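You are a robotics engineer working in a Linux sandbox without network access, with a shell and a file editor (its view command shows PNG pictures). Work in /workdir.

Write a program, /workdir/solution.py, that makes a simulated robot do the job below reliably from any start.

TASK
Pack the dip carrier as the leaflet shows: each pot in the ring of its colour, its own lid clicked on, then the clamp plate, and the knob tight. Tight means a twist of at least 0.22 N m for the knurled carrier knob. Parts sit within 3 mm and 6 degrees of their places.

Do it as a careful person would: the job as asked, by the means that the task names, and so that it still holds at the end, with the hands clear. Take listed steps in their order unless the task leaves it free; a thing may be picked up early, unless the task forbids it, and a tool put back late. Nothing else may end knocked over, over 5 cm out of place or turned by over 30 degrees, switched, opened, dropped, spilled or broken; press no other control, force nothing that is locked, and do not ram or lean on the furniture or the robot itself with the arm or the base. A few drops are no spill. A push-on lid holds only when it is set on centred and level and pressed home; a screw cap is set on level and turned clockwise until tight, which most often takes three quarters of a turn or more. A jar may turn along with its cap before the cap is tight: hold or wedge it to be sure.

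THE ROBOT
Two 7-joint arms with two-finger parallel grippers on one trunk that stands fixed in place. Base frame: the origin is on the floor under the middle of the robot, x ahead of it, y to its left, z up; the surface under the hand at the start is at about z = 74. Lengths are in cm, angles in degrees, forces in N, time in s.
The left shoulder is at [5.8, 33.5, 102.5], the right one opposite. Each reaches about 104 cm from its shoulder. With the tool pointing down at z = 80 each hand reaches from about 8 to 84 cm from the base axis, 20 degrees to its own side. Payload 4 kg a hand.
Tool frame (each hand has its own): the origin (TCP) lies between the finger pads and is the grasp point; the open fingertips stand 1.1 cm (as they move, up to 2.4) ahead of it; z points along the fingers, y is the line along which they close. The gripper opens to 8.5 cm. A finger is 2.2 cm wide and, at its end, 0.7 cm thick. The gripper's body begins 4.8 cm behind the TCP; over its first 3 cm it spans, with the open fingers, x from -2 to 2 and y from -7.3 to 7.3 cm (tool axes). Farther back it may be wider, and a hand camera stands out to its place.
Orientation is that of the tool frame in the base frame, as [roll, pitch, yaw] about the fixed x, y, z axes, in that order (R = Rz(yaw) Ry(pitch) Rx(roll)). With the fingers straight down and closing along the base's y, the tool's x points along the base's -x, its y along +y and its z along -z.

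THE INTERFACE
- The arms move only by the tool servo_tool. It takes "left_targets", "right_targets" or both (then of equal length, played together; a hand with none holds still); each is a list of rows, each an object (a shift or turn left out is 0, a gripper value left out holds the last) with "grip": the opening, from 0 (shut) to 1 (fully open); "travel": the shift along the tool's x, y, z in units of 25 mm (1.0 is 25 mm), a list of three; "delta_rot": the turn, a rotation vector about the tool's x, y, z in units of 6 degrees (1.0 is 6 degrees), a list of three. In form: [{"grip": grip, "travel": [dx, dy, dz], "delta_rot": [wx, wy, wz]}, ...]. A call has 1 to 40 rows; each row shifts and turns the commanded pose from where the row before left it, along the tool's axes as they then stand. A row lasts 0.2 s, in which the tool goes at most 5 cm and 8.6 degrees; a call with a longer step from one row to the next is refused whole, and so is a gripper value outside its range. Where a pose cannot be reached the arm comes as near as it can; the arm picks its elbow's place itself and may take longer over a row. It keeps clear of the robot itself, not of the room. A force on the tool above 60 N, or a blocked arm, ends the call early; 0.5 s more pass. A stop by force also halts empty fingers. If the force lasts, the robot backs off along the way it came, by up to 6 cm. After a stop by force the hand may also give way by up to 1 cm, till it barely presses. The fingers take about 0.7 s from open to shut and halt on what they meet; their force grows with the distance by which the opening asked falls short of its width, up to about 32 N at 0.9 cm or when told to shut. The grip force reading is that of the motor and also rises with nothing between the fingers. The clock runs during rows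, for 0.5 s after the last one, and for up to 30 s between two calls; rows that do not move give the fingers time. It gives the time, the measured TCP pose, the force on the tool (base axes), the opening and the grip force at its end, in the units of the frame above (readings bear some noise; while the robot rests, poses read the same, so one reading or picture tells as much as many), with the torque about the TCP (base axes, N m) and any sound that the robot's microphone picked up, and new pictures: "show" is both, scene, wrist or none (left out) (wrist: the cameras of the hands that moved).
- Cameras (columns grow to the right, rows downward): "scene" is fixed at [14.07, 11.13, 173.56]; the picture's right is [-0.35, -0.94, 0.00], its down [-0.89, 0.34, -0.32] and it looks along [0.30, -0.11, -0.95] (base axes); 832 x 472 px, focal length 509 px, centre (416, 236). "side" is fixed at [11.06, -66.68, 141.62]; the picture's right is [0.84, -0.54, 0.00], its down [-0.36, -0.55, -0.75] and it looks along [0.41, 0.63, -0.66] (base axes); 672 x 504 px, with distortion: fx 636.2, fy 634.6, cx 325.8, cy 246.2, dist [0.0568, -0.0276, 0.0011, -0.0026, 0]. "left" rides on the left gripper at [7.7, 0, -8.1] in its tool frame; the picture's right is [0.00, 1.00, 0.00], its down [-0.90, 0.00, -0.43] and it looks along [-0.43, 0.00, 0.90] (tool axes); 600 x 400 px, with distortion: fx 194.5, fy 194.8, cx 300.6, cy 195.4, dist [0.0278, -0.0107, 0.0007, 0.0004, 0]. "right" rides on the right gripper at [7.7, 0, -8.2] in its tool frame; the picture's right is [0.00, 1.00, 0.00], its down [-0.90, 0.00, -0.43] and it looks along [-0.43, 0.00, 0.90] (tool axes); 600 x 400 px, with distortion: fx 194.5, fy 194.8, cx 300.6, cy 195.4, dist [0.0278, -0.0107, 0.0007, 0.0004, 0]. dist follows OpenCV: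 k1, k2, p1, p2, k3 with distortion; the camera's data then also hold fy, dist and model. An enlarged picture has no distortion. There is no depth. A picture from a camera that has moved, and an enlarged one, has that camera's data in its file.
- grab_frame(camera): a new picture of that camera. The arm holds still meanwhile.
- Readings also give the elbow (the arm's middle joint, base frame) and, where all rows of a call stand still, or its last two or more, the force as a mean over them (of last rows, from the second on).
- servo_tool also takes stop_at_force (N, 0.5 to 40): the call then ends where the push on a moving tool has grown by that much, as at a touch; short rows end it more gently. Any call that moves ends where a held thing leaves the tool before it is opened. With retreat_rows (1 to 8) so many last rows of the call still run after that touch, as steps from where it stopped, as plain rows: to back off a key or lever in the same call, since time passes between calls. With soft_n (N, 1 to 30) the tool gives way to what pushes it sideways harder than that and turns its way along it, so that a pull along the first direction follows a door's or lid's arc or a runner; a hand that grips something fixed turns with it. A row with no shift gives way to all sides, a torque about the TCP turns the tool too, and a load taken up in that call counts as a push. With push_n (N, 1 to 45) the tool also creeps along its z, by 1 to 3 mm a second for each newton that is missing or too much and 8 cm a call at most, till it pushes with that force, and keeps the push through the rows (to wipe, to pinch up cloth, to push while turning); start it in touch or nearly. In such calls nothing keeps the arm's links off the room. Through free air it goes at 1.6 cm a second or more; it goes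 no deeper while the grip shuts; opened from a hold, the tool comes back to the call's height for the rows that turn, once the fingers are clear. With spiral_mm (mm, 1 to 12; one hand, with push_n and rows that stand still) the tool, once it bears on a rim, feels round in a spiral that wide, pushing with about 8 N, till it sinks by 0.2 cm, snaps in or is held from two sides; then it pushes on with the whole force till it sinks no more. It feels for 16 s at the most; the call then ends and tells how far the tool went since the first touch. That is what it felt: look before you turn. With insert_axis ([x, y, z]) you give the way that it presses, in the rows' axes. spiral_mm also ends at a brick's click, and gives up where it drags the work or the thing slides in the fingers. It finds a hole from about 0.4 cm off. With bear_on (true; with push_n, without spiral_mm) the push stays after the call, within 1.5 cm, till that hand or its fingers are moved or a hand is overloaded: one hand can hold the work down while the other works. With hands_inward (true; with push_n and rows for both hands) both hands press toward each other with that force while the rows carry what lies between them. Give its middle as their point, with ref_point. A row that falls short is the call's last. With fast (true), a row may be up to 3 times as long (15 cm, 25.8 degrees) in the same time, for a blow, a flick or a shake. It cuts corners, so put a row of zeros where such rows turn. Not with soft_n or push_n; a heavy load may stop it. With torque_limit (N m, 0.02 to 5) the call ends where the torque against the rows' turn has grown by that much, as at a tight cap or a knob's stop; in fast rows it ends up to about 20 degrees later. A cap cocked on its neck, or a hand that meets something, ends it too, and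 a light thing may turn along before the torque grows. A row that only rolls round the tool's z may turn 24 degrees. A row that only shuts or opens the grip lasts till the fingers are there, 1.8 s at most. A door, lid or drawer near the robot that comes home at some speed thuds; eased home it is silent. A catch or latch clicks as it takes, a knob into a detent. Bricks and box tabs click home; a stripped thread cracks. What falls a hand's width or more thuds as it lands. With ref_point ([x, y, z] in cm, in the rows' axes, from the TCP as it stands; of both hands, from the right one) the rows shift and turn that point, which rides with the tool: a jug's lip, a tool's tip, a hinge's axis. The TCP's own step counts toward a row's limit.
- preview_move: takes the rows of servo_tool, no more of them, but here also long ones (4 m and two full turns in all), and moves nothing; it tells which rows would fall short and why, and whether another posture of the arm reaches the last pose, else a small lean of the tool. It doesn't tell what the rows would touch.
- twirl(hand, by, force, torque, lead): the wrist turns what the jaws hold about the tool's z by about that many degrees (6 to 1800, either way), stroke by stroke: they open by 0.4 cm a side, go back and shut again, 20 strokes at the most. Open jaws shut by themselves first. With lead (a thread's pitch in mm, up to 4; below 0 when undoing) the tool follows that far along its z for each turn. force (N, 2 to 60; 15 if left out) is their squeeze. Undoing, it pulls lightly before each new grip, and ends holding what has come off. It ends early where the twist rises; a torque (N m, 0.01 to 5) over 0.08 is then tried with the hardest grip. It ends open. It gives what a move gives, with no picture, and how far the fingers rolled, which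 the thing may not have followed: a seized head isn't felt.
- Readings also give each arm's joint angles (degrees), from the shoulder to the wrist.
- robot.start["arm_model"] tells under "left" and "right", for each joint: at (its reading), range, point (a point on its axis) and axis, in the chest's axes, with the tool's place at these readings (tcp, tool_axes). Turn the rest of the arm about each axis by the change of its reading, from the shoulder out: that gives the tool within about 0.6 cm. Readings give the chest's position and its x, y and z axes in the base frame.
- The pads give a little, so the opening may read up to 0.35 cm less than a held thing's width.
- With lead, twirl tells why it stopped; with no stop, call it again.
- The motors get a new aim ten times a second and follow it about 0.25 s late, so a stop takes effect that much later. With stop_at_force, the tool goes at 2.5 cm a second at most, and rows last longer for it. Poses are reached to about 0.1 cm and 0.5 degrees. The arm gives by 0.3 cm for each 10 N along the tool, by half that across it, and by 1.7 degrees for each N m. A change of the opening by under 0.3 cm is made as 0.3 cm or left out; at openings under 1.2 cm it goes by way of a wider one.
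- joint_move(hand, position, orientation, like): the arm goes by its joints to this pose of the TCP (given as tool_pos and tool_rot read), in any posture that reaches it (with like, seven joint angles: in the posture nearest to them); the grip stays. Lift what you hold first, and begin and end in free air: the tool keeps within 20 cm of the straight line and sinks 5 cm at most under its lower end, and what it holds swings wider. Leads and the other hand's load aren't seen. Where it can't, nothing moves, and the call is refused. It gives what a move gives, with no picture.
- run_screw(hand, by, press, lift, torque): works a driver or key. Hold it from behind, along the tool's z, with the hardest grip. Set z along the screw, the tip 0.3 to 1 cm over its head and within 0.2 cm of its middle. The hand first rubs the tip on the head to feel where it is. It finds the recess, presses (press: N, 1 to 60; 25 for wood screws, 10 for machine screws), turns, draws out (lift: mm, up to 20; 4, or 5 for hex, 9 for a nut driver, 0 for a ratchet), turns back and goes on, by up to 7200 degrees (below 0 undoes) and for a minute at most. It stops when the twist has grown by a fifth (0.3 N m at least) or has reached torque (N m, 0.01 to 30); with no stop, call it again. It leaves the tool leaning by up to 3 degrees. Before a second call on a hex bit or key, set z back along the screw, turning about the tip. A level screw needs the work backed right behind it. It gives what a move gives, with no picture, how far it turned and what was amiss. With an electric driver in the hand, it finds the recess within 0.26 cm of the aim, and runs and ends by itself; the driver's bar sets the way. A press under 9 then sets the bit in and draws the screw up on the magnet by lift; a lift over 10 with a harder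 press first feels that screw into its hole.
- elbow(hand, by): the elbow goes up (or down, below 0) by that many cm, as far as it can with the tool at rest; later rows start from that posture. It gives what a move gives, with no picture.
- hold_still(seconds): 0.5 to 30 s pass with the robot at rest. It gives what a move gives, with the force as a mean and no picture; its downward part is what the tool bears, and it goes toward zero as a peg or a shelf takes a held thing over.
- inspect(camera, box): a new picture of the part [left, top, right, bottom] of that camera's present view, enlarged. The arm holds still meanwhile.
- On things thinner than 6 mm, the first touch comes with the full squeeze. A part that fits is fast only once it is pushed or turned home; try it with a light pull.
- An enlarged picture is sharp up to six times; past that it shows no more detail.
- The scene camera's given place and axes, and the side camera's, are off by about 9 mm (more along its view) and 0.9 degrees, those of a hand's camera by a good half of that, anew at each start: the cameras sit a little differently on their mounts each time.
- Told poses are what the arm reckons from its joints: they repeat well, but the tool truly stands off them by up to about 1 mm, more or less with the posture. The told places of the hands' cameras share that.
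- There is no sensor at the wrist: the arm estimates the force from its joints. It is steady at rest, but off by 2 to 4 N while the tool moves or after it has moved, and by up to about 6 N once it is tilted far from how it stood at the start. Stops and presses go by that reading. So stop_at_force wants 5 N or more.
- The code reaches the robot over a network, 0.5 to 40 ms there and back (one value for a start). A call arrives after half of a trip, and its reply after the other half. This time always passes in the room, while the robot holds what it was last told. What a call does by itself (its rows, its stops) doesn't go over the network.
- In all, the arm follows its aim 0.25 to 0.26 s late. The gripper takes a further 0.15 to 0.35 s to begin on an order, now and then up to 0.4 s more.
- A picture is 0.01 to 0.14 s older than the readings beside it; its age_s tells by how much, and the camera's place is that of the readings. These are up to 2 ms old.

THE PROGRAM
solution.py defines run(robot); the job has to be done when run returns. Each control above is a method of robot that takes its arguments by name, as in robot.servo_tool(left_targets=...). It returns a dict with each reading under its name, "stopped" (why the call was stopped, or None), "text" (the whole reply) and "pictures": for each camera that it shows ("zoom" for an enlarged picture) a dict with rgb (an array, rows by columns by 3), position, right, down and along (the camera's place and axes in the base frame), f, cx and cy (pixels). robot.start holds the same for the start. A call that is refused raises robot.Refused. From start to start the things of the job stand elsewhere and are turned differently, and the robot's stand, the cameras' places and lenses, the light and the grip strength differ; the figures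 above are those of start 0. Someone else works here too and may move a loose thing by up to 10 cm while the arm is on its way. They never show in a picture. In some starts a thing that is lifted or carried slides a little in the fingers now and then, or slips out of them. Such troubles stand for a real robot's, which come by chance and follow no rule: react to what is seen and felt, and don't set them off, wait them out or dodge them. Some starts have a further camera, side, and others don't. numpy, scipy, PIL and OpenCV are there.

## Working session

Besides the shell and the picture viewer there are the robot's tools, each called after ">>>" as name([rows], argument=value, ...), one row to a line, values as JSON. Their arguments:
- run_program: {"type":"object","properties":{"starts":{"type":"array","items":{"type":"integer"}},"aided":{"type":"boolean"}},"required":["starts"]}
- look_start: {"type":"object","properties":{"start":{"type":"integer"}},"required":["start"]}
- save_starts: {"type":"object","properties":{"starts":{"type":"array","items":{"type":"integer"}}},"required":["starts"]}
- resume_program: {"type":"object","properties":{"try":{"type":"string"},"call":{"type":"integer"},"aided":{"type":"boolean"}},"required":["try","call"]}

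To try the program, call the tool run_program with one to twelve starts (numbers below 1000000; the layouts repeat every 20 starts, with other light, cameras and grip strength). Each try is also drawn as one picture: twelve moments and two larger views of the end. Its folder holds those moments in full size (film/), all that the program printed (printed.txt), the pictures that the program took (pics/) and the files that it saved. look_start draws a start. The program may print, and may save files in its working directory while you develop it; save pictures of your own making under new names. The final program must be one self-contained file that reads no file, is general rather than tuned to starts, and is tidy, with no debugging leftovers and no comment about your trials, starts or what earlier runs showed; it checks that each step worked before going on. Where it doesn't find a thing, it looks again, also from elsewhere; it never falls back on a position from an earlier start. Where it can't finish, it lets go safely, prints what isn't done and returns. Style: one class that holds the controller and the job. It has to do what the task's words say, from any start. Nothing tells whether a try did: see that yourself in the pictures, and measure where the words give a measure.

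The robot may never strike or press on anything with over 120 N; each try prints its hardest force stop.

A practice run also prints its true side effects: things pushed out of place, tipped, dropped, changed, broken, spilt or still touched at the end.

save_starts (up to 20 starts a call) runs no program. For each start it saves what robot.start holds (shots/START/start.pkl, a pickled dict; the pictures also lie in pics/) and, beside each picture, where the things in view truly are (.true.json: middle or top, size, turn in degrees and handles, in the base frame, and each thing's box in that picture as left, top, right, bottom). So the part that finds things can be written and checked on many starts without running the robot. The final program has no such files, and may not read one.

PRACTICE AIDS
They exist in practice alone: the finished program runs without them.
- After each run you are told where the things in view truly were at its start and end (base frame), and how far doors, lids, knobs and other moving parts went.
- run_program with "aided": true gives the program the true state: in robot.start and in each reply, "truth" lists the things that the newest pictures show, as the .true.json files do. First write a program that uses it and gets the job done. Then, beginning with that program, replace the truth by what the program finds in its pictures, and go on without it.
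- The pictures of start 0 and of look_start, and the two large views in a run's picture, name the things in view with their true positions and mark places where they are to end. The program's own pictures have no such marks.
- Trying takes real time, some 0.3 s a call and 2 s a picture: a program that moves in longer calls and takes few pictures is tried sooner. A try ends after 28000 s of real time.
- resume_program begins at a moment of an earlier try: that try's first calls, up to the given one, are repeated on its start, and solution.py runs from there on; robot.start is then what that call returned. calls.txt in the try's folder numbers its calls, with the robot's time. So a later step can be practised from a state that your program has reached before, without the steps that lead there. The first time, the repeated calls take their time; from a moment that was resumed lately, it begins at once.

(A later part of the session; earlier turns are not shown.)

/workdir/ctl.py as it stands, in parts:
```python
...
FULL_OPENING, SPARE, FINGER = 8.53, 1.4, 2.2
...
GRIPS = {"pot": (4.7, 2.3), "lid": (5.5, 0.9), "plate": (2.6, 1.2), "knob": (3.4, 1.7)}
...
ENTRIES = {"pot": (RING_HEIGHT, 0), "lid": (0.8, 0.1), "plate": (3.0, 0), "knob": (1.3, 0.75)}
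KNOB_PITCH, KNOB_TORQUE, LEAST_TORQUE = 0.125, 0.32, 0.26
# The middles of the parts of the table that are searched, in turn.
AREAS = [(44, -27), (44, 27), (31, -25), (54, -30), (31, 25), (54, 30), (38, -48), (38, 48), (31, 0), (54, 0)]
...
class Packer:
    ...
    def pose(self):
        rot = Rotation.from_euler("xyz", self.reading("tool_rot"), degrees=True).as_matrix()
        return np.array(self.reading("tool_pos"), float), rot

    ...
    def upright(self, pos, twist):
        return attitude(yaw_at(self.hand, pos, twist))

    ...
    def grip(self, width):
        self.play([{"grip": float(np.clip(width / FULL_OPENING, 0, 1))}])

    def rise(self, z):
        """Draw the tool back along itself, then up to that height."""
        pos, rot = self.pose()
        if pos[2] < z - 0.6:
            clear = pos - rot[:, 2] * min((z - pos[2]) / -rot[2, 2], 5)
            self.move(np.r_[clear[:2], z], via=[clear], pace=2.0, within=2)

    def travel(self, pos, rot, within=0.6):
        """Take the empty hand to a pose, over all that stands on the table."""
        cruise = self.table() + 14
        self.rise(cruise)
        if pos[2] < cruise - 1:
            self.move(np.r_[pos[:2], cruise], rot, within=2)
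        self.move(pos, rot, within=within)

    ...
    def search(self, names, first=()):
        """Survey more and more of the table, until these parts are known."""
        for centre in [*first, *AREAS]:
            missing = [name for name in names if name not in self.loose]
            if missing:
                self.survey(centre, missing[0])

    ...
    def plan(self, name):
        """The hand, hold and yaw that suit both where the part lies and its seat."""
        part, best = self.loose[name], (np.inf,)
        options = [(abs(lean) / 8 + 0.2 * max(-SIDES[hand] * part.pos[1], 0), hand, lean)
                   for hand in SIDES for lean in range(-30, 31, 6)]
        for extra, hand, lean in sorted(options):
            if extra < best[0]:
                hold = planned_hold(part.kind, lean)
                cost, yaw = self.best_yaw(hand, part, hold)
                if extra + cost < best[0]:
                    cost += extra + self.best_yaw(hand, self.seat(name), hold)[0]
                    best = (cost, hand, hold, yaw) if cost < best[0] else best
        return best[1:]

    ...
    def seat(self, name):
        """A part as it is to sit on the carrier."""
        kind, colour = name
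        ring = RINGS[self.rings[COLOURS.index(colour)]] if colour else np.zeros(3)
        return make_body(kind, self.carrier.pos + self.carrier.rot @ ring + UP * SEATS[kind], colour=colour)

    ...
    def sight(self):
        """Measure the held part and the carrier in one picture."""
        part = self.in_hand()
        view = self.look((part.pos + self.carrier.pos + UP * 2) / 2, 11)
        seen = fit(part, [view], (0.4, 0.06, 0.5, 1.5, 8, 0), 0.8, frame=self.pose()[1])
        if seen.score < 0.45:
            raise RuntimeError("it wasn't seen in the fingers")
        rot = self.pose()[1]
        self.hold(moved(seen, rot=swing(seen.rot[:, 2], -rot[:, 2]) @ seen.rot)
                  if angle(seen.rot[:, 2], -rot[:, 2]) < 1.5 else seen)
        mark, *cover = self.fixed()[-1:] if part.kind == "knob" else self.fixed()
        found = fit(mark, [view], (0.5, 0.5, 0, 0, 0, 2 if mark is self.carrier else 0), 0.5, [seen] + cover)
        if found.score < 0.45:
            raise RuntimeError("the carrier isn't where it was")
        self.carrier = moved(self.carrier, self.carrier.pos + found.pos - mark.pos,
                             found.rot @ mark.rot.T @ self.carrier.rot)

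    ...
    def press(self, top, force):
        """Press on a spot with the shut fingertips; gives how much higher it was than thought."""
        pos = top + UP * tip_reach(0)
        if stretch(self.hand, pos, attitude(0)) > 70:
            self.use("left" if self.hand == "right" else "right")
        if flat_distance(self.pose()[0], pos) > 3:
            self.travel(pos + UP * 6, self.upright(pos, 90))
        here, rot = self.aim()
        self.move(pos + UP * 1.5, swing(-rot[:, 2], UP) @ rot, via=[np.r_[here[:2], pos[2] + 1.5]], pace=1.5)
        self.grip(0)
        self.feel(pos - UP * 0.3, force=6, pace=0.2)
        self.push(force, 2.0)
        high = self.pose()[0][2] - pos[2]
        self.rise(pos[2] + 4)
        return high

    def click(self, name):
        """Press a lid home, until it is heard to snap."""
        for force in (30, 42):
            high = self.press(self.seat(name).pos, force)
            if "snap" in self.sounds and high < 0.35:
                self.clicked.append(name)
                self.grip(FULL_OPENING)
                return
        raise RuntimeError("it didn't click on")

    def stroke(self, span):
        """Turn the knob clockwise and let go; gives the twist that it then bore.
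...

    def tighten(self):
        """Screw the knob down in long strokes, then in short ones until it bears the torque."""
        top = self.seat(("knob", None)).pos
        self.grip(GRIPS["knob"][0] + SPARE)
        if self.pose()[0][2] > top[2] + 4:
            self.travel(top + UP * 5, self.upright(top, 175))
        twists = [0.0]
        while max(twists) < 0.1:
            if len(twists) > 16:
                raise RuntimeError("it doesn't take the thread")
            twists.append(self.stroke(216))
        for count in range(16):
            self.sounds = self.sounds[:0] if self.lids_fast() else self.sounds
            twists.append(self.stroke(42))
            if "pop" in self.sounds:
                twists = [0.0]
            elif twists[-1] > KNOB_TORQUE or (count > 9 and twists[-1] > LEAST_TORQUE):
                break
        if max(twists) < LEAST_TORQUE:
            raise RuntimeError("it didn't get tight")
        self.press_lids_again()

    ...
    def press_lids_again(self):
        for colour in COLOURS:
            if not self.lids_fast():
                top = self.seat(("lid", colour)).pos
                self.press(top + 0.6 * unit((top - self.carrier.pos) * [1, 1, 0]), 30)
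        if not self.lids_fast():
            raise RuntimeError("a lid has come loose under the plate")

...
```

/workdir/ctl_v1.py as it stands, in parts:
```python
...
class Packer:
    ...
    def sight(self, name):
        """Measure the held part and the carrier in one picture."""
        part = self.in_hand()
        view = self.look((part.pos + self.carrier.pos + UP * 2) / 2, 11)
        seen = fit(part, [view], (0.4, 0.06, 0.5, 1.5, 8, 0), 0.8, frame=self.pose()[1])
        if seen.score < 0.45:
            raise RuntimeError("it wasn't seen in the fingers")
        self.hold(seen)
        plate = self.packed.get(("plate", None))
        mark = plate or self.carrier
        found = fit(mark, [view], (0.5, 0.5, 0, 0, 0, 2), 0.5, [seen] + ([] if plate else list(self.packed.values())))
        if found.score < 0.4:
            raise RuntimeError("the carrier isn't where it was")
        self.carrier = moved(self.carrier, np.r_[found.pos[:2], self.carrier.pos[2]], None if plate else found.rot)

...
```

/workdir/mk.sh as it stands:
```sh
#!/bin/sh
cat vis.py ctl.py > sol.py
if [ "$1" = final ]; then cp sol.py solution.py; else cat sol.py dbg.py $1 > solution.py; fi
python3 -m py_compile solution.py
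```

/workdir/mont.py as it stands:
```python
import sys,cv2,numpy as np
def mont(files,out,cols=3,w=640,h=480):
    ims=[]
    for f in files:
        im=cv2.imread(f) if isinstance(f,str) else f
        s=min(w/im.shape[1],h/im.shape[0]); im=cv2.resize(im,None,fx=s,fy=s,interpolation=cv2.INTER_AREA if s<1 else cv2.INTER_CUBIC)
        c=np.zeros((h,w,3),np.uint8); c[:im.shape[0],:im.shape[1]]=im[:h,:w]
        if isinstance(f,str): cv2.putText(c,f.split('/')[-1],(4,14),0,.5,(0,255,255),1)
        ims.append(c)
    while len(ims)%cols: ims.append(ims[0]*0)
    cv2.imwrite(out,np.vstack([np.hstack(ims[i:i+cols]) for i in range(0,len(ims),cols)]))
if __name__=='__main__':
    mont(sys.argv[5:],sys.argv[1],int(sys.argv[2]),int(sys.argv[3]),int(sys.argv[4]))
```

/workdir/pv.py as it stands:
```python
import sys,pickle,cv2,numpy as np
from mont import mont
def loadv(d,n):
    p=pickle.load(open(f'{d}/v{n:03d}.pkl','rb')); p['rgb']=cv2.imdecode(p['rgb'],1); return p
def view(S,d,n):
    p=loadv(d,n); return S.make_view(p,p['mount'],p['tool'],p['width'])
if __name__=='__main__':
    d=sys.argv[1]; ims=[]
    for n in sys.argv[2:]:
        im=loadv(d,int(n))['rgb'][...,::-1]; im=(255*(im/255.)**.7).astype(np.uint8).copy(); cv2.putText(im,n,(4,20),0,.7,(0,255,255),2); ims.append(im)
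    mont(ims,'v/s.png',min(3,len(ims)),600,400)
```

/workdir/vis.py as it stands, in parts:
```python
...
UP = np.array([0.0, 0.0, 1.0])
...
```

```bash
s=s.replace("'j7', r.get(h + '_joint angles', [0] * 7)[6], 'ez', r.get(h + '_elbow', [0] * 3)[2],","'J', np.round(r.get(h + '_joint angles', [0] * 7)).astype(int).tolist(),")
s=s.replace("'find_carrier survey search pack carry sight click tighten check recover'","'find_carrier survey pack carry sight click tighten on_seat put_back press_lids_again'")
s=s.replace("_look = Packer.look","""_plan = Packer.plan
def plan(self, name):
    t = time.process_time(); r = _plan(self, name); part = self.loose[name]; pos, rot = tool_pose(part, r[1], r[2])
    log(f'  PLAN {show(part)} {r[0]} lean {np.degrees(np.arcsin(r[1].rot[0, 2])):.0f} twist {(r[2] - yaw_at(r[0], part.pos, 0)) * SIDES[r[0]]:.0f} d {stretch(r[0], pos, rot):.1f} clear {clearance(pos, rot, GRIPS[part.kind][0] + SPARE, self.around(name)):.1f} cpu {time.process_time() - t:.1f}')
    return r
Packer.plan = plan
_stroke = Packer.stroke
def stroke(self, span):
    r = _stroke(self, span); log(f'  STROKE {span} {r:.2f} {self.sounds}'); DBG.twists.append(round(r, 2)); return r
Packer.stroke = stroke
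_look = Packer.look""")
s=s.replace("DBG = Record(n=0,","DBG = Record(twists=[], n=0,")
s=s.replace("print('calls', DBG.calls,","print('twists', *[t for t in DBG.twists if t > .05], p.sounds, 'calls', DBG.calls,")
s=s.replace("log(f'> {name}', *[x for x in a if isinstance(x, (str, tuple))]","log(f'> {name}', *[x for x in a if isinstance(x, (str, tuple))]")
open('/workdir/dbg.py','w').write(s)
EOF
cat > lg.sh <<'EOF'
#!/bin/sh
# compact log view: lg.sh run 'from' 'to' [J]
if [ -z "$4" ]; then K='s/ J \[[^]]*\]//'; else K='s/ F \[[^]]*\] Mz [-0-9.]*//'; fi
sed -n "/$2/,/$3/p" runs/$1/log.txt | sed -e "$K" -e "s/'stop_at_force'/saf/" -e 's/servo //' -e 's/stopped in row \([0-9]*\) ([a-z]* hand): the force.*/STOP\1/' -e 's/, /,/g' -e 's/^ *//' -e 's/  */ /g' | grep -v '^look' | cut -c1-170
EOF
./mk.sh && python3 -m pyflakes sol.py 2>/dev/null; python3 - <<'EOF'
import sys; sys.path.insert(0,'/workdir')
import sol as S, numpy as np, re, time
# offline check of the planner on the true layouts
class R: start={}; Refused=Exception
lay={}
for l in open('/workdir/all.txt'):
    if l.startswith('=='): st=int(l.split()[2]); lay[st]=[]; continue
    m=re.match(r'\s+(.*?) \[(.*?)\] \[(.*?)\] (\S+) \[(.*?)\]',l)
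    if m: lay[st].append((m[1],np.array(eval(m[2])),float(m[4]),eval(m[5])))
for st,items in lay.items():
    p=S.Packer(R); boards=[i for i in items if 'board' in i[0]]
    for n,pos,yaw,zr in items:
        if n.endswith('dip carrier'): p.carrier=S.make_body('carrier',[pos[0],pos[1],75.6],S.turn(S.UP*(yaw-18))); p.rings=[3,2,1,0,4]
        k=n.split()[-1]
        if k in S.GRIPS:
            h={'pot':4,'lid':1.1,'plate':1.7,'knob':2.5}[k]; rot=np.eye(3)
            if zr[1]-zr[0]>h+.25:
                b=min(boards,key=lambda b:S.flat_distance(b[1],pos)); d=(pos-b[1])[:2]/[12.5,15]; i=np.abs(d).argmax(); v=np.zeros(3); v[i]=np.sign(d[i])
                rot=S.turn(np.cross(S.UP,v)*S.CIRCLES[k][2])
            c=n.split()[0] if k in('pot','lid') else None
            p.loose[k,c]=S.make_body(k,pos+rot[:,2]*h/2,rot,c)
    out=[];t=time.time()
    for name in S.STEPS:
        if name not in p.loose: continue
        hand,hold,yaw=p.plan(name); part=p.loose[name]; pos,rot=S.tool_pose(part,hold,yaw); lean=np.degrees(np.arcsin(hold.rot[0,2]))
        y2=p.best_yaw(hand,p.seat(name),hold)[1]; q,r2=S.tool_pose(p.seat(name),hold,y2)
        w=S.GRIPS[name[0]][0]+S.SPARE; c1=S.clearance(pos,rot,w,p.around(name)); c2=S.clearance(q,r2,w,p.around(name))
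        if abs(lean)>1 or c1<.5 or c2<.4 or S.SIDES[hand]*part.pos[1]<0 or S.stretch(hand,q,r2)>68:
            out.append(f'{S.label(name)}{part.pos[:2].round().astype(int).tolist()} t{S.tilt_of(part):.0f} {hand[0]} L{lean:.0f} tw{(yaw-S.yaw_at(hand,part.pos,0))*S.SIDES[hand]:.0f} d{S.stretch(hand,pos,rot):.0f}/{S.stretch(hand,q,r2):.0f} c{c1:.1f}/{c2:.1f}')
        p.packed.append(name); del p.loose[name]
    print(st,'%.0fs'%(time.time()-t),' | '.join(out))
EOF
```

```text
== 1 push9: 1 searches: 1 knob spots: s0.71  sight: 0.83 0.77 0.78 0.75 0.67 0.68 0.62 0.66 0.67 0.60 0.55 
== 2 push9: 1 searches: 1 knob spots: s0.71 s0.38  sight: 0.85 0.72 0.79 0.76 0.63 0.61 0.62 0.65 0.62 0.59 0.54 
== 4 push9: 1 searches: 0 knob spots: s0.74  sight: 0.86 0.84 0.83 0.79 0.72 0.68 0.65 0.64 0.71 0.62 0.68 
== 5 push9: 1 searches: 0 knob spots: s0.77 s0.40 s0.46  sight: 0.85 0.80 0.78 0.82 0.68 0.69 0.63 0.64 0.67 0.63 0.63 
== 6 push9: 0 searches: 16 knob spots: s0.85 s0.39 s0.41 s0.44 s0.41 s0.41  sight: 0.83 0.78 0.79 0.82 
0 1s 
1 1s red lid[60, 19] t0 l L-6 tw78 d56/50 c1.7/1.1
2 1s red lid[62, 17] t0 l L-6 tw78 d58/49 c1.7/1.1
3 1s white lid[24, -21] t0 r L-12 tw144 d28/54 c8.1/1.1
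4 1s red lid[59, 19] t0 l L-6 tw78 d55/50 c1.7/1.1
5 1s white pot[31, 32] t0 l L6 tw54 d28/47 c3.4/1.7 | red lid[50, 20] t0 l L-6 tw78 d46/45 c1.8/1.1
6 1s red pot[31, -20] t18 r L-12 tw204 d27/41 c7.1/1.6 | red lid[55, 16] t0 l L-6 tw78 d52/48 c2.7/1.1
7 1s red lid[62, 17] t0 l L-6 tw78 d59/50 c1.7/1.1
8 1s blue pot[24, -27] t0 r L18 tw42 d28/64 c9.0/2.1
9 1s white lid[26, -31] t13 r L30 tw30 d29/53 c8.9/1.1
10 1s red lid[61, 16] t0 l L-6 tw78 d58/50 c1.7/1.1
11 1s blue pot[63, -31] t0 r L-6 tw78 d57/68 c8.2/1.8 | red lid[60, 22] t0 l L-6 tw78 d55/48 c1.7/1.1
12 1s knob[28, -39] t0 r L12 tw54 d28/50 c9.0/1.6
13 1s white lid[30, -36] t0 r L6 tw30 d28/56 c7.5/1.1
14 1s blue pot[52, -28] t0 r L0 tw78 d47/69 c2.1/1.4 | red pot[70, -24] t18 r L-12 tw30 d68/53 c4.2/1.5
15 1s 
16 1s red lid[50, 14] t0 l L-6 tw78 d48/47 c2.0/1.1
17 1s red pot[31, -23] t18 r L-18 tw204 d29/40 c8.5/1.5
18 1s blue pot[30, -30] t0 r L6 tw30 d28/62 c3.2/1.9
19 1s green pot[42, 13] t0 l L6 tw72 d44/68 c1.3/2.7 | green lid[58, 20] t0 l L6 tw78 d55/68 c3.7/1.1
```

```bash
cd /workdir && cat > ed.py <<'EOF'
import re
class Ed:
    def __init__(s,f): s.f='/workdir/'+f; s.s=open(s.f).read()
    def rep(s,a,b):
        assert s.s.count(a)==1,(a,s.s.count(a)); s.s=s.s.replace(a,b)
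    def method(s,name,new):
        m=re.search(r'    def %s\(self.*?(?=\n    def |\n    # ---|\n\ndef )'%name,s.s,re.S)
        s.s=s.s[:m.start()]+(new.strip('\n')+'\n' if new else '')+s.s[m.end()+(0 if new else 1):]
    def save(s): open(s.f,'w').write(s.s)
EOF
python3 - <<'EOF'
from ed import Ed
e=Ed('ctl.py')
e.rep('''[(abs(lean) / 8 + 0.2 * max(-SIDES[hand] * part.pos[1], 0), hand, lean)
                   for hand in SIDES for lean in range(-30, 31, 6)]''','''[(bool(lean) + abs(lean) / (4 * GRIPS[part.kind][1]) + 0.3 * max(-SIDES[hand] * part.pos[1], 0), hand, lean)
                   for hand in SIDES for lean in range(-28, 29, 4)]''')
e.method('tighten','''
    def tighten(self):
        """Screw the knob down in long strokes, then in short ones until it bears the torque."""
        top = self.seat(("knob", None)).pos
        if self.pose()[0][2] > top[2] + 4:
            self.travel(top + UP * 5, self.upright(top, 175))
            self.grip(GRIPS["knob"][0] + SPARE)
        self.sounds = ""
        most, long_ones, short_ones = 0.0, 0, 0
        while most < (KNOB_TORQUE if short_ones < 10 else LEAST_TORQUE):
            if long_ones > 16 or short_ones > 24:
                raise RuntimeError("it didn't get tight")
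            pops, running = self.sounds.count("pop"), most < FIRST_TORQUE
            most = max(most, self.stroke(216 if running else 42))
            long_ones, short_ones = long_ones + running, short_ones + (not running)
            if self.sounds.count("pop") > pops:
                most = FIRST_TORQUE
        self.press_lids_again()
''')
e.rep("KNOB_PITCH, KNOB_TORQUE, LEAST_TORQUE = 0.125, 0.32, 0.26\n","""KNOB_PITCH = 0.125
# Twists in N m: the knob has met the plate; it is tight; it will do if the fingers slip first.
FIRST_TORQUE, KNOB_TORQUE, LEAST_TORQUE = 0.1, 0.32, 0.26
""")
e.rep("""        self.rise(pos[2] + 4)
        return high""","""        self.rise(pos[2] + 4)
        self.grip(FULL_OPENING)
        return high""")
e.rep("""                self.clicked.append(name)
                self.grip(FULL_OPENING)
""","""                self.clicked.append(name)
""")
e.rep("""        if found.score < 0.45:
            raise RuntimeError("the carrier isn't""","""        if found.score < 0.4:
            raise RuntimeError("the carrier isn't""")
e.save()
EOF
./mk.sh; for s in 1 2; do grep -B6 -A14 '^> search' runs/015_start$s/log.txt | grep 'fit\|spot\|^>' | cut -c1-110; done
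```

```text
      fit white pot [43.29 28.23 78.63] t0.0 s0.88 d [-0.01 -0.02  0.02] pics [19]
      fit white pot [43.31 28.26 78.59] t0.7 s0.52 d [ 0.02  0.03 -0.04] pics [19, 20]
> search ('pot', 'white') (after call 61)
> survey left (after call 61)
      spot  lid [59.63 31.72 75.88] t1.3 s0.83
      spot  lid [50.72 28.   75.84] t1.1 s0.79
      spot  lid [59.75 19.01 75.82] t1.2 s0.77
      spot  pot [52.82 18.99 78.71] t0.4 s0.68
      spot  pot [43.17 25.12 78.87] t0.6 s0.68
      fit white pot [42.08 31.57 78.66] t0.0 s0.88 d [-0.   -0.02  0.02] pics [19]
      fit white pot [42.08 31.6  78.62] t0.7 s0.50 d [ 0.01  0.03 -0.04] pics [19, 20]
> search ('pot', 'white') (after call 61)
> survey left (after call 61)
      spot  lid [59.72 30.17 75.83] t0.6 s0.88
      spot  lid [50.88 31.44 75.88] t1.2 s0.87
      spot  lid [62.22 17.11 75.75] t0.6 s0.82
      spot  pot [42.51 25.81 78.78] t1.0 s0.71
      spot  pot [48.82 16.69 78.75] t0.4 s0.67
```

>>> run_program(starts=[3,6,8,9,12,14,17])

```text
start 3: the program ran to its end; ended at 879 s after 565 calls; force stops 0; side effects: none; picture: runs/016_start3/film.png
truly, at the start (base frame, cm): slate dip carrier middle [42.8, 1.0, 78.5], turned -90.0 degrees; red dip pot middle [28.9, -13.3, 76.8], turned 11.0 degrees; yellow dip pot middle [42.7, 15.4, 76.8], turned 85.0 degrees; green dip pot middle [31.8, 19.0, 76.8], turned 90.0 degrees; blue dip pot middle [32.8, -35.1, 76.8], turned 125.0 degrees; white dip pot middle [31.8, 26.1, 76.8], turned -61.0 degrees; clamp plate middle [51.6, -18.5, 75.6], turned 90.0 degrees; red dip lid middle [52.3, 18.3, 75.3], turned 57.0 degrees; yellow dip lid middle [40.0, -17.0, 75.3], turned 90.0 degrees; green dip lid middle [49.8, 28.0, 75.3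], turned 90.0 degrees; blue dip lid middle [40.8, 28.0, 75.3], turned 90.0 degrees; white dip lid middle [24.0, -21.4, 74.5], turned -176.0 degrees; knurled carrier knob middle [53.1, -27.4, 76.0], turned 175.0 degrees; dip pot board middle [42.8, 26.0, 74.4], turned -90.0 degrees; dip lid board middle [42.8, -24.0, 74.4], turned -90.0 degrees; dip carrier leaflet middle [71.3, -2.8, 87.3], turned -85.0 degrees
truly, at the end (base frame, cm): slate dip carrier middle [42.8, 1.0, 78.5], turned -90.0 degrees; red dip pot middle [36.1, 1.0, 77.6], turned 55.0 degrees; yellow dip pot middle [40.8, -5.4, 77.6], turned 62.0 degrees; green dip pot middle [48.4, -3.0, 77.6], turned 142.0 degrees; blue dip pot middle [48.3, 4.9, 77.6], turned -172.0 degrees; white dip pot middle [40.8, 7.5, 77.6], turned -76.0 degrees; clamp plate middle [42.7, 1.0, 82.2], turned 112.0 degrees; red dip lid middle [36.1, 1.0, 79.4], turned -7.0 degrees; yellow dip lid middle [40.8, -5.4, 79.4], turned 149.0 degrees; green dip lid middle [48.4, -3.0, 79.4], turned 98.0 degrees; blue dip lid middle [48.3, 4.9, 79.4], turned 59.0 degrees; white dip lid middle [40.8, 7.5, 79.4], turned -95.0 degrees; knurled carrier knob middle [52.1, -26.9, 76.0], turned 172.0 degrees; dip pot board middle [42.8, 26.0, 74.4], turned -90.0 degrees; dip lid board middle [42.6, -23.5, 74.4], turned -91.0 degrees; tea towel middle [71.7, 51.9, 76.2], its own corners [[73.0, 65.5, 74.1], [65.9, 51.3, 74.1], [79.4, 40.5, 74.1], [73.9, 48.9, 79.4]], 19% lying open
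green pot: it slipped out of the fingers
white lid: it slipped out of the fingers
white lid: it slipped out of the fingers
white lid: it slipped out of the fingers
white lid: the fingers didn't get hold of it
plate: it doesn't sit in its place
plate: the carrier wasn't found
plate: the carrier wasn't found
plate: the carrier wasn't found
plate: the carrier wasn't found
plate: the carrier wasn't found
not done: plate, knob
twists  calls 565 pics 166 sim 879.5 real 1086

start 6: the program ran to its end; ended at 957 s after 584 calls; force stops 0; side effects: none; picture: runs/016_start6/film.png
truly, at the start (base frame, cm): slate dip carrier middle [45.9, -3.6, 78.5], turned -92.0 degrees; red dip pot middle [31.7, -20.0, 76.5], turned -78.0 degrees; yellow dip pot middle [45.6, 15.5, 76.8], turned 93.0 degrees; green dip pot middle [36.6, 15.1, 76.8], turned 93.0 degrees; blue dip pot middle [51.3, -33.0, 76.8], turned -178.0 degrees; white dip pot middle [36.2, 24.1, 76.8], turned 93.0 degrees; clamp plate middle [56.6, -23.5, 75.6], turned 90.0 degrees; red dip lid middle [54.6, 15.9, 75.3], turned 93.0 degrees; yellow dip lid middle [61.5, -34.3, 75.3], turned -89.0 degrees; green dip lid middle [54.2, 24.9, 75.3], turned 93.0 degrees; blue dip lid middle [43.2, 23.6, 75.3], turned -160.0 degrees; white dip lid middle [43.6, -34.7, 75.3], turned -86.0 degrees; knurled carrier knob middle [56.8, -40.4, 76.0], turned -1.0 degrees; dip pot board middle [47.3, 22.6, 74.4], turned -87.0 degrees; dip lid board middle [47.8, -29.0, 74.4], turned -90.0 degrees; dip carrier leaflet middle [76.8, 1.4, 87.3], turned -85.0 degrees
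truly, at the end (base frame, cm): slate dip carrier middle [45.9, -3.6, 78.5], turned -92.0 degrees; red dip pot middle [39.1, -3.4, 77.6], turned 92.0 degrees; yellow dip pot middle [43.7, -10.0, 77.6], turned 68.0 degrees; green dip pot middle [51.3, -7.8, 77.6], turned 129.0 degrees; blue dip pot middle [51.6, 0.2, 77.6], turned -117.0 degrees; white dip pot middle [44.0, 3.0, 77.6], turned 93.0 degrees; clamp plate middle [45.9, -3.6, 80.7], turned 98.0 degrees; red dip lid middle [39.1, -3.4, 79.4], turned 34.0 degrees; yellow dip lid middle [43.7, -10.0, 79.4], turned -122.0 degrees; green dip lid middle [51.3, -7.8, 79.3], turned 103.0 degrees; blue dip lid middle [51.6, 0.2, 79.3], turned 166.0 degrees; white dip lid middle [44.0, 2.9, 79.4], turned -22.0 degrees; knurled carrier knob middle [45.9, -3.6, 82.8], turned 43.0 degrees; dip lid board middle [47.8, -29.0, 74.4], turned -90.0 degrees; dip pot board middle [47.3, 22.6, 74.4], turned -87.0 degrees
blue pot: it slipped out of the fingers
white lid: it slipped out of the fingers
knob: it didn't get tight
the carrier is packed
twists 0.15 0.06 0.07 0.06 0.06 0.2 0.4 pop, popsnap, snap calls 584 pics 101 sim 956.6 real 1481

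start 8: the program ran to its end; ended at 1574 s after 809 calls; force stops 0; side effects: none; picture: runs/016_start8/film.png
truly, at the start (base frame, cm): slate dip carrier middle [42.0, 6.1, 78.5], turned -90.0 degrees; red dip pot middle [27.2, -9.3, 76.6], turned 125.0 degrees; yellow dip pot middle [42.7, 22.4, 76.8], turned -64.0 degrees; green dip pot middle [32.4, 23.5, 76.8], turned 90.0 degrees; blue dip pot middle [24.0, -26.6, 76.0], turned 96.0 degrees; white dip pot middle [32.3, 32.5, 76.8], turned 90.0 degrees; clamp plate middle [52.0, -13.7, 75.6], turned 89.0 degrees; red dip lid middle [51.7, 22.0, 75.3], turned -15.0 degrees; yellow dip lid middle [40.7, -10.3, 75.3], turned -104.0 degrees; green dip lid middle [50.6, 35.9, 75.3], turned -13.0 degrees; blue dip lid middle [41.3, 32.5, 75.3], turned 90.0 degrees; white dip lid middle [43.9, -26.9, 75.3], turned -154.0 degrees; knurled carrier knob middle [51.1, -29.6, 76.0], turned 124.0 degrees; dip pot board middle [43.3, 30.5, 74.4], turned -90.0 degrees; dip lid board middle [43.1, -19.1, 74.4], turned -91.0 degrees; dip carrier leaflet middle [71.7, -3.4, 87.3], turned -88.0 degrees
truly, at the end (base frame, cm): slate dip carrier middle [39.3, 4.9, 78.5], turned -90.0 degrees; red dip pot middle [27.2, -9.3, 76.6], turned 125.0 degrees; yellow dip pot middle [42.7, 22.4, 76.8], turned -64.0 degrees; green dip pot middle [32.4, 23.5, 76.8], turned 90.0 degrees; blue dip pot middle [37.2, 11.3, 77.6], turned -164.0 degrees; white dip pot middle [32.3, 32.5, 76.8], turned 90.0 degrees; clamp plate middle [52.0, -13.7, 75.6], turned 89.0 degrees; red dip lid middle [51.7, 22.0, 75.3], turned -15.0 degrees; yellow dip lid middle [40.7, -10.3, 75.3], turned -104.0 degrees; green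 dip lid middle [50.6, 35.9, 75.3], turned -13.0 degrees; blue dip lid middle [41.3, 32.5, 75.3], turned 90.0 degrees; white dip lid middle [43.9, -26.9, 75.3], turned -154.0 degrees; knurled carrier knob middle [51.1, -29.6, 76.0], turned 124.0 degrees; dip pot board middle [43.3, 30.5, 74.4], turned -90.0 degrees; dip lid board middle [43.1, -19.1, 74.4], turned -91.0 degrees; tea towel middle [71.7, 56.9, 76.2], its own corners [[73.0, 70.5, 74.1], [65.9, 56.3, 74.1], [79.4, 45.5, 74.1], [74.0, 53.9, 79.4]], 19% lying open
blue pot: it wasn't found
blue pot: it wasn't found
blue pot: it wasn't found
blue pot: it wasn't found
blue pot: it wasn't found
blue pot: it wasn't found
not done: blue pot, green pot, yellow pot, red pot, white lid, blue lid, green lid, yellow lid, red lid, plate, knob
twists  calls 809 pics 329 sim 1574.5 real 2291

start 9: the program ran to its end; ended at 817 s after 525 calls; force stops 0; side effects: none; picture: runs/016_start9/film.png
truly, at the start (base frame, cm): slate dip carrier middle [47.1, -4.0, 78.5], turned 1.0 degrees; red dip pot middle [28.1, -21.9, 76.8], turned -63.0 degrees; yellow dip pot middle [34.4, 18.5, 76.8], turned 76.0 degrees; green dip pot middle [32.0, 10.8, 76.8], turned -83.0 degrees; blue dip pot middle [48.4, -34.6, 76.8], turned -62.0 degrees; white dip pot middle [31.7, 26.3, 76.8], turned -170.0 degrees; clamp plate middle [51.6, -23.8, 75.6], turned 88.0 degrees; red dip lid middle [50.0, 14.8, 75.3], turned 93.0 degrees; yellow dip lid middle [40.1, -21.9, 75.3], turned 88.0 degrees; green dip lid middle [49.7, 23.8, 75.3], turned 93.0 degrees; blue dip lid middle [41.0, 26.4, 75.3], turned -71.0 degrees; white dip lid middle [25.9, -31.4, 75.0], turned 165.0 degrees; knurled carrier knob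 middle [42.1, -42.6, 75.5], turned -170.0 degrees; dip lid board middle [42.7, -29.0, 74.4], turned -92.0 degrees; dip pot board middle [42.7, 21.5, 74.4], turned -87.0 degrees; dip carrier leaflet middle [73.9, -2.5, 87.3], turned -81.0 degrees
truly, at the end (base frame, cm): slate dip carrier middle [47.1, -4.0, 78.5], turned 1.0 degrees; red dip pot middle [47.3, -10.8, 77.6], turned -134.0 degrees; yellow dip pot middle [53.6, -5.9, 77.6], turned 123.0 degrees; green dip pot middle [51.1, 1.5, 77.6], turned -137.0 degrees; blue dip pot middle [43.1, 1.4, 77.6], turned -36.0 degrees; white dip pot middle [40.8, -6.1, 77.6], turned 156.0 degrees; clamp plate middle [47.1, -3.9, 82.2], turned 118.0 degrees; red dip lid middle [47.3, -10.8, 79.4], turned 128.0 degrees; yellow dip lid middle [53.6, -5.9, 79.4], turned 124.0 degrees; green dip lid middle [51.1, 1.5, 79.4], turned 76.0 degrees; blue dip lid middle [43.1, 1.4, 79.4], turned -59.0 degrees; white dip lid middle [40.8, -6.1, 79.4], turned 155.0 degrees; knurled carrier knob middle [42.1, -42.6, 75.5], turned -170.0 degrees; dip lid board middle [42.7, -29.0, 74.4], turned -92.0 degrees; dip pot board middle [42.7, 21.5, 74.4], turned -87.0 degrees; tea towel middle [71.7, 46.9, 76.2], its own corners [[73.0, 60.5, 74.1], [65.9, 46.3, 74.1], [79.4, 35.5, 74.1], [73.9, 43.9, 79.4]], 19% lying open
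plate: it doesn't sit in its place
plate: the carrier wasn't found
plate: the carrier wasn't found
plate: the carrier wasn't found
plate: the carrier wasn't found
plate: the carrier wasn't found
not done: plate, knob
twists  calls 525 pics 170 sim 816.8 real 1011

start 12: the program ran to its end; ended at 799 s after 506 calls; force stops 0; side effects: none; picture: runs/016_start12/film.png
truly, at the start (base frame, cm): slate dip carrier middle [41.4, -3.9, 78.5], turned -88.0 degrees; red dip pot middle [29.6, -21.6, 76.8], turned 0.0 degrees; yellow dip pot middle [40.8, 14.0, 76.8], turned 90.0 degrees; green dip pot middle [32.2, 13.0, 76.8], turned -53.0 degrees; blue dip pot middle [38.9, -29.6, 76.8], turned -42.0 degrees; white dip pot middle [35.0, 25.8, 76.8], turned 8.0 degrees; clamp plate middle [51.6, -23.5, 75.6], turned 90.0 degrees; red dip lid middle [49.8, 14.0, 75.3], turned 90.0 degrees; yellow dip lid middle [41.0, -19.6, 75.3], turned 73.0 degrees; green dip lid middle [49.8, 23.0, 75.3], turned 90.0 degrees; blue dip lid middle [42.2, 22.0, 75.3], turned 7.0 degrees; white dip lid middle [49.1, -34.4, 75.3], turned 73.0 degrees; knurled carrier knob middle [28.1, -38.6, 76.0], turned -8.0 degrees; dip lid board middle [42.8, -29.0, 74.4], turned -90.0 degrees; dip carrier leaflet middle [70.9, -6.1, 87.3], turned -86.0 degrees; dip pot board middle [42.8, 21.0, 74.4], turned -90.0 degrees
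truly, at the end (base frame, cm): slate dip carrier middle [41.4, -3.9, 78.5], turned -88.0 degrees; red dip pot middle [34.6, -4.2, 77.6], turned 55.0 degrees; yellow dip pot middle [39.5, -10.4, 77.6], turned 66.0 degrees; green dip pot middle [47.2, -7.7, 77.6], turned 4.0 degrees; blue dip pot middle [46.8, 0.3, 77.6], turned 3.0 degrees; white dip pot middle [39.1, 2.5, 77.6], turned -9.0 degrees; clamp plate middle [41.5, -4.0, 82.2], turned 118.0 degrees; red dip lid middle [34.6, -4.2, 79.4], turned 37.0 degrees; yellow dip lid middle [39.5, -10.4, 79.4], turned 134.0 degrees; green dip lid middle [47.2, -7.7, 79.4], turned 107.0 degrees; blue dip lid middle [46.8, 0.3, 79.4], turned -8.0 degrees; white dip lid middle [39.1, 2.5, 79.4], turned 121.0 degrees; knurled carrier knob middle [28.1, -38.6, 76.0], turned -8.0 degrees; dip lid board middle [42.8, -29.0, 74.4], turned -90.0 degrees; dip pot board middle [42.8, 21.0, 74.4], turned -90.0 degrees; tea towel middle [71.7, 46.9, 76.2], its own corners [[73.0, 60.5, 74.1], [65.9, 46.3, 74.1], [79.4, 35.5, 74.1], [73.9, 43.9, 79.4]], 19% lying open
plate: it doesn't sit in its place
plate: the carrier wasn't found
plate: the carrier wasn't found
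plate: the carrier wasn't found
plate: the carrier wasn't found
plate: the carrier wasn't found
not done: plate, knob
twists  calls 506 pics 162 sim 799.3 real 1001

start 14: the program ran to its end; ended at 911 s after 593 calls; force stops 0; side effects: none; picture: runs/016_start14/film.png
truly, at the start (base frame, cm): slate dip carrier middle [54.2, 5.6, 78.5], turned -89.0 degrees; red dip pot middle [69.0, -24.3, 76.5], turned 163.0 degrees; yellow dip pot middle [50.7, 24.4, 76.8], turned 128.0 degrees; green dip pot middle [43.7, 23.1, 76.8], turned 88.0 degrees; blue dip pot middle [51.8, -28.1, 76.8], turned -14.0 degrees; white dip pot middle [41.2, 30.0, 76.8], turned 159.0 degrees; clamp plate middle [61.6, -13.5, 75.6], turned 90.0 degrees; red dip lid middle [59.1, 23.7, 75.3], turned 90.0 degrees; yellow dip lid middle [50.0, -12.0, 75.3], turned 90.0 degrees; green dip lid middle [59.2, 32.7, 75.3], turned 90.0 degrees; blue dip lid middle [50.2, 32.8, 75.3], turned 90.0 degrees; white dip lid middle [43.3, -29.0, 75.3], turned -105.0 degrees; knurled carrier knob middle [64.0, -32.7, 75.5], turned 16.0 degrees; dip pot board middle [52.2, 30.8, 74.4], turned -90.0 degrees; dip lid board middle [52.8, -19.0, 74.4], turned -90.0 degrees; dip carrier leaflet middle [83.8, 9.4, 87.3], turned -80.0 degrees
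truly, at the end (base frame, cm): slate dip carrier middle [54.2, 5.6, 78.5], turned -89.0 degrees; red dip pot middle [47.4, 5.5, 77.6], turned -179.0 degrees; yellow dip pot middle [52.2, -0.8, 77.6], turned 103.0 degrees; green dip pot middle [59.8, 1.6, 77.6], turned 115.0 degrees; blue dip pot middle [59.7, 9.7, 77.6], turned 30.0 degrees; white dip pot middle [52.1, 12.1, 77.6], turned 140.0 degrees; clamp plate middle [54.1, 5.6, 82.2], turned 109.0 degrees; red dip lid middle [47.4, 5.5, 79.4], turned 24.0 degrees; yellow dip lid middle [52.2, -0.8, 79.4], turned 147.0 degrees; green dip lid middle [59.8, 1.6, 79.4], turned 89.0 degrees; blue dip lid middle [59.7, 9.7, 79.4], turned 71.0 degrees; white dip lid middle [52.1, 12.1, 79.4], turned -97.0 degrees; knurled carrier knob middle [64.0, -32.7, 75.5], turned 16.0 degrees; dip pot board middle [52.2, 30.8, 74.4], turned -90.0 degrees; dip lid board middle [52.8, -19.0, 74.4], turned -90.0 degrees
blue lid: it slipped out of the fingers
plate: it doesn't sit in its place
plate: the carrier wasn't found
plate: the carrier wasn't found
plate: the carrier wasn't found
plate: the carrier wasn't found
plate: the carrier wasn't found
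not done: plate, knob
twists  calls 593 pics 198 sim 911.0 real 1184

start 17: the program ran to its end; ended at 802 s after 442 calls; force stops 0; side effects: none; picture: runs/016_start17/film.png
truly, at the start (base frame, cm): slate dip carrier middle [47.8, -4.0, 78.5], turned -90.0 degrees; red dip pot middle [31.7, -23.4, 76.5], turned -27.0 degrees; yellow dip pot middle [44.4, 14.1, 76.8], turned -125.0 degrees; green dip pot middle [36.2, 13.9, 76.8], turned 89.0 degrees; blue dip pot middle [48.5, -34.8, 76.8], turned 36.0 degrees; white dip pot middle [36.3, 22.9, 76.8], turned 89.0 degrees; clamp plate middle [56.8, -24.5, 75.6], turned 88.0 degrees; red dip lid middle [54.2, 13.6, 75.3], turned 89.0 degrees; yellow dip lid middle [45.2, -22.6, 75.3], turned 88.0 degrees; green dip lid middle [54.3, 22.6, 75.3], turned 89.0 degrees; blue dip lid middle [46.4, 24.3, 75.3], turned 58.0 degrees; white dip lid middle [52.2, -42.6, 75.3], turned -5.0 degrees; knurled carrier knob middle [38.6, -39.5, 76.0], turned -73.0 degrees; dip pot board middle [47.3, 20.7, 74.4], turned -91.0 degrees; dip lid board middle [47.8, -29.7, 74.4], turned -92.0 degrees
truly, at the end (base frame, cm): slate dip carrier middle [47.8, -4.0, 78.5], turned -90.0 degrees; red dip pot middle [41.1, -4.0, 77.6], turned 147.0 degrees; yellow dip pot middle [45.7, -10.4, 77.6], turned -156.0 degrees; green dip pot middle [53.4, -8.1, 77.6], turned 130.0 degrees; blue dip pot middle [53.4, -0.1, 77.6], turned 92.0 degrees; white dip pot middle [45.8, 2.5, 77.6], turned 76.0 degrees; clamp plate middle [47.8, -4.0, 80.7], turned 107.0 degrees; red dip lid middle [41.1, -4.0, 79.3], turned 34.0 degrees; yellow dip lid middle [45.7, -10.4, 79.3], turned 42.0 degrees; green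 dip lid middle [53.4, -8.0, 79.4], turned 103.0 degrees; blue dip lid middle [53.4, -0.1, 79.3], turned 53.0 degrees; white dip lid middle [45.8, 2.5, 79.4], turned 22.0 degrees; knurled carrier knob middle [47.8, -4.0, 82.8], turned -101.0 degrees; dip lid board middle [47.8, -29.7, 74.4], turned -92.0 degrees; dip pot board middle [47.3, 20.7, 74.4], turned -91.0 degrees
yellow pot: it slipped out of the fingers
the carrier is packed
twists 0.07 0.1 0.34  calls 442 pics 84 sim 802.0 real 1230
```

```bash
cd /workdir && for r in 016_start3 016_start9 016_start12 016_start14 016_start6 016_start17 015_start1 015_start2 015_start4 015_start5; do echo "== $r"; awk '/^> pack .*plate/{f=1} f&&/^> sight/{g=1} g{print} /^> (on_seat|check)/&&g{exit}' runs/$r/log.txt | sed -e 's/ J \[[^]]*\]//' -e 's/ j7 [-0-9.]* ez [0-9.]*//' -e "s/'stop_at_force'/saf/" -e 's/servo //' -e 's/stopped in row \([0-9]*\) ([a-z]* hand): the force.*/STOP\1/' -e 's/, /,/g' -e 's/^ *//' -e 's/  */ /g' -e 's/ t [0-9.]* / /' -e 's/ Mz [-0-9.]* w [0-9.]*//' | grep 'fit\|saf\|push' | cut -c1-130; done
```

```text
== 016_start3
fit plate [47.76 -2.19 86.02] t0.2 s0.81 d [0.07 0.07 0.02] pics [101]
fit carrier [42.88 1.08 75.6 ] t0.0 s0.55 d [-0.05 -0.02 -0. ] pics [101]
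#427 r n26 {saf: 7} [42.63,1.09,84.21] [179.9,0.3,145.1] F [-1.1,-1.2,2.6] [-0.1 0.01 1.67] STOP18
#428 r n10 {'push_n': 9} [42.63,1.1,84.21] [179.8,0.4,145.1] F [-2.1,-2.4,7.9] 
== 016_start9
fit plate [51.88 -7.26 85.88] t0.1 s0.82 d [0.06 0.06 0.03] pics [61]
fit carrier [47.13 -3.9 75.49] t0.0 s0.64 d [ 0.07 -0.02 0. ] pics [61]
#299 r n26 {saf: 7} [46.95,-3.83,84.17] [179.7,-0.1,143.6] F [-0.2,-0.8,1.7] [-0.07 0.08 1.77] STOP17
#300 r n10 {'push_n': 9} [46.95,-3.82,84.17] [179.7,0.1,143.6] F [-1.9,-2.1,8.7] 
== 016_start12
fit plate [46.35 -7.45 85.9 ] t0.3 s0.77 d [ 0.09 0.09 -0.01] pics [61]
fit carrier [41.46 -3.83 75.58] t0.0 s0.65 d [-0.02 -0.05 -0. ] pics [61]
#296 r n26 {saf: 7} [41.5,-4.0,84.25] [-180.0,0.0,142.2] F [-0.9,0.8,0.8] [ 0.03 -0.07 1.72] STOP19
#297 r n10 {'push_n': 9} [41.5,-3.99,84.25] [-180.0,0.0,142.3] F [-2.2,-0.9,8.8] 
== 016_start14
fit plate [58.71 1.82 85.92] t0.1 s0.81 d [-0.02 -0.05 0.01] pics [73]
fit carrier [54.21 5.59 75.56] t0.0 s0.58 d [-0. 0.03 -0. ] pics [73]
#335 r n26 {saf: 7} [54.03,5.71,84.19] [179.9,0.0,141.1] F [-1.4,-0.5,1.7] [-0.1 0.02 1.68] STOP19
#336 r n10 {'push_n': 9} [54.03,5.72,84.18] [179.8,0.1,141.1] F [-3.4,-2.3,8.8] 
== 016_start6
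fit plate [48.8 -8.62 85.78] t0.3 s0.85 d [-0.01 0. 0. ] pics [89]
fit carrier [45.79 -3.52 75.54] t0.0 s0.63 d [-0.02 -0.05 0. ] pics [89]
#379 r n26 {saf: 7} [45.9,-3.49,84.1] [-180.0,0.0,121.1] F [0.5,1.5,0.7] [0.06 0.05 1.75] STOP17
#380 r n10 {'push_n': 9} [45.9,-3.49,84.1] [179.9,0.0,121.1] F [-0.5,1.5,7.8] 
== 016_start17
fit plate [51.58 -8.63 85.95] t0.2 s0.82 d [-0.08 -0.02 0.01] pics [79]
fit carrier [47.75 -4.11 75.58] t0.0 s0.65 d [-0.05 -0.04 -0. ] pics [79]
#354 r n26 {saf: 7} [47.83,-4.1,82.79] [180.0,0.2,130.9] F [0.3,0.4,0.5] [-0. -0. 0.25] 
== 015_start1
fit plate [56.91 -3.04 85.97] t0.1 s0.81 d [-0.02 0.05 0. ] pics [66]
fit carrier [52.43 0.91 75.57] t0.0 s0.55 d [-0.06 -0.17 -0. ] pics [66]
#320 r n26 {saf: 7} [52.5,1.01,82.86] [-180.0,-0.2,136.8] F [-1.0,-1.3,0.9] [-0.03 0.06 0.21] 
== 015_start2
fit plate [55.85 -2.72 85.99] t0.4 s0.79 d [-0.05 0. -0.01] pics [66]
fit carrier [51.59 1.27 75.59] t0.0 s0.54 d [-0. -0.14 -0. ] pics [66]
#319 r n26 {saf: 7} [51.65,1.38,84.18] [179.9,-0.1,137.4] F [1.0,-1.0,-0.4] [ 0.07 -0. 1.58] STOP21
#320 r n10 {'push_n': 9} [51.65,1.39,83.5] [179.9,-0.1,137.4] F [0.3,0.5,-2.0] 
== 015_start4
fit plate [53.9 -1.95 85.97] t0.1 s0.80 d [-0.06 0.01 0.04] pics [66]
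fit carrier [48.31 0.32 75.63] t0.0 s0.68 d [-0.06 0.08 -0. ] pics [66]
#313 r n26 {saf: 7} [48.41,0.31,82.78] [-179.7,0.1,158.4] F [0.0,-0.4,0.8] [0.01 0.04 0.24] 
== 015_start5
fit plate [50.01 -3.09 85.95] t0.5 s0.80 d [ 0.01 -0. 0.02] pics [61]
fit carrier [45.58 1.06 75.59] t0.0 s0.63 d [ 0.03 -0.03 -0. ] pics [61]
#303 r n26 {saf: 7} [45.5,1.11,84.03] [179.8,0.2,136.1] F [1.4,-1.0,3.9] [0.04 0.05 1.64] STOP19
#304 r n10 {'push_n': 9} [45.5,1.12,84.03] [179.8,0.3,136.1] F [0.2,-2.0,8.9] 
```

```bash
cd /workdir && grep -n 'spot\|PLAN\|^>\|fit.*pot' runs/016_start8/log.txt | head -50 | cut -c1-120; grep -A12 -m1 '^> put_back' runs/016_start9/log.txt | grep fit | head -5;  grep 'fit  carrier' runs/016_start9/log.txt | tail -8 | cut -c1-100
```

```text
3:> find_carrier (after call 2)
27:> find_carrier (after call 21)
49:> survey (44, -27) ('pot', 'white') (after call 38)
60:      spot  lid [ 40.68 -10.22  75.85] t2.0 s0.81
61:      spot  lid [ 43.89 -26.88  75.93] t1.0 s0.79
62:      spot  knob [ 51.14 -29.63  77.27] t5.5 s0.72
63:      spot  plate [ 51.95 -13.68  76.54] t0.5 s0.69
64:      spot  pot [ 23.98 -26.58  77.92] t0.7 s0.66
65:> survey (44, 27) ('pot', 'blue') (after call 48)
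76:      spot  lid [51.61 22.07 75.95] t1.3 s0.89
77:      spot  lid [41.32 32.55 75.95] t0.6 s0.83
78:      spot  lid [50.62 35.97 75.93] t0.5 s0.79
79:      spot  pot [32.33 32.53 78.83] t0.3 s0.78
80:      spot  pot [42.62 22.46 78.83] t0.1 s0.71
81:      spot  pot [32.4  23.61 78.52] t6.0 s0.60
82:      spot  knob [64.27 50.72 77.64] t29.1 s0.41
83:> survey (31, -25) ('pot', 'blue') (after call 58)
94:      spot  lid [ 40.68 -10.17  75.87] t1.9 s0.79
95:      spot  lid [ 43.93 -26.82  75.85] t0.9 s0.78
96:      spot  knob [ 51.19 -29.52  77.25] t2.1 s0.76
97:      spot  plate [ 51.8  -13.66  76.46] t1.9 s0.64
98:      spot  pot [ 23.98 -26.5   78.03] t1.4 s0.59
99:      spot  pot [26.56 -9.23 78.41] t17.0 s0.54
100:> survey (54, -30) ('pot', 'blue') (after call 68)
110:      spot  lid [ 40.65 -10.19  75.71] t2.0 s0.86
111:      spot  lid [ 43.88 -26.9   75.93] t0.8 s0.77
112:      spot  plate [ 51.94 -13.67  76.49] t0.4 s0.72
113:      spot  knob [ 51.08 -29.61  77.35] t4.3 s0.71
114:> survey (31, 25) ('pot', 'blue') (after call 77)
125:      spot  lid [51.67 22.07 75.88] t0.8 s0.90
126:      spot  lid [50.64 35.96 75.9 ] t0.5 s0.86
127:      spot  lid [41.33 32.53 75.93] t0.6 s0.84
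128:      spot  pot [32.35 32.54 78.8 ] t0.5 s0.76
129:      spot  pot [42.66 22.44 78.78] t0.4 s0.71
130:      spot  pot [32.33 23.52 78.82] t0.4 s0.65
131:> survey (54, 30) ('pot', 'blue') (after call 87)
141:      spot  lid [51.63 22.09 75.93] t1.6 s0.91
142:      spot  lid [50.62 35.95 75.97] t1.1 s0.83
143:      spot  lid [41.32 32.55 75.95] t1.0 s0.80
144:      spot  pot [32.31 32.55 78.75] t0.2 s0.76
145:      spot  pot [42.64 22.48 78.85] t0.4 s0.75
146:      spot  pot [32.32 23.55 78.71] t0.7 s0.66
147:      spot  knob [66.18 51.76 76.05] t43.0 s0.42
148:> survey (38, -48) ('pot', 'blue') (after call 96)
159:      spot  knob [ 51.12 -29.53  77.24] t1.0 s0.82
160:      spot  lid [ 43.81 -26.83  75.88] t0.9 s0.70
161:> survey (38, 48) ('pot', 'blue') (after call 106)
172:      spot  lid [51.62 22.05 75.86] t0.6 s0.95
173:      spot  lid [41.28 32.52 75.93] t1.0 s0.90
174:      spot  lid [50.58 35.94 75.91] t0.8 s0.86
      fit  carrier [47.13 -3.91 75.39] t1.0 s0.40 d [ 0.12 -0.27 -0.1 ] pics [66]
      fit  carrier [47.12 -3.92 75.49] t0.0 s0.32 d [-0.02 -0.01 -0.  ] pics [151, 152, 153, 154]
      fit  carrier [47.18 -3.96 75.43] t0.5 s0.40 d [ 0.08 -0.34 -0.05] pics [155]
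      fit  carrier [47.11 -3.92 75.49] t0.0 s0.33 d [-0.07  0.03 -0.  ] pics [156, 157, 158, 159]
      fit  carrier [47.12 -3.95 75.46] t0.4 s0.34 d [-0.3   0.   -0.03] pics [160]
      fit  carrier [47.1  -3.97 75.49] t0.4 s0.40 d [-0.3  -0.31  0.01] pics [161]
      fit  carrier [47.12 -3.93 75.49] t0.0 s0.31 d [ 0.02  0.04 -0.  ] pics [162, 163, 164, 165]
      fit  carrier [47.11 -3.95 75.46] t0.4 s0.48 d [ 0.21 -0.06 -0.03] pics [166]
      fit  carrier [47.12 -3.92 75.49] t0.0 s0.32 d [ 0.01  0.03 -0.  ] pics [167, 168, 169, 170]
```

```bash
cd /workdir && grep -n -m3 -A22 'PLAN' runs/016_start8/log.txt | grep 'fit\|PLAN\|look' | head -8 | cut -c1-130; grep -n 'look' runs/016_start8/log.txt | sed -n '1,14p' | awk '{printf "%s:%s ",$1,$3}'; python3 pv.py runs/016_start8 2 12 13 16 52 53
```

```text
217:  PLAN white pot [ 24.05 -26.47  77.99] t3.0 s0.57 right lean 20 twist 54 d 27.9 clear 9.0 cpu 0.2
220-    look 51 (396, 600, 3) grain 0.013
221-      fit white pot [ 24.01 -26.52  77.78] t3.5 s0.78 d [-0.04 -0.05 -0.21] pics [51]
225-    look 52 (396, 600, 3) grain 0.012
227-    look 53 (396, 600, 3) grain 0.014
229-    look 54 (396, 600, 3) grain 0.011
231-    look 55 (396, 600, 3) grain 0.011
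237:  PLAN white pot [ 23.99 -26.48  77.99] t1.5 s0.61 right lean 16 twist 30 d 28.3 clear 9.0 cpu 0.2
6::1 9::2 11::3 13::4 15::5 30::6 33::7 35::8 37::9 39::10 53::11 55::12 57::13 59::14 
```

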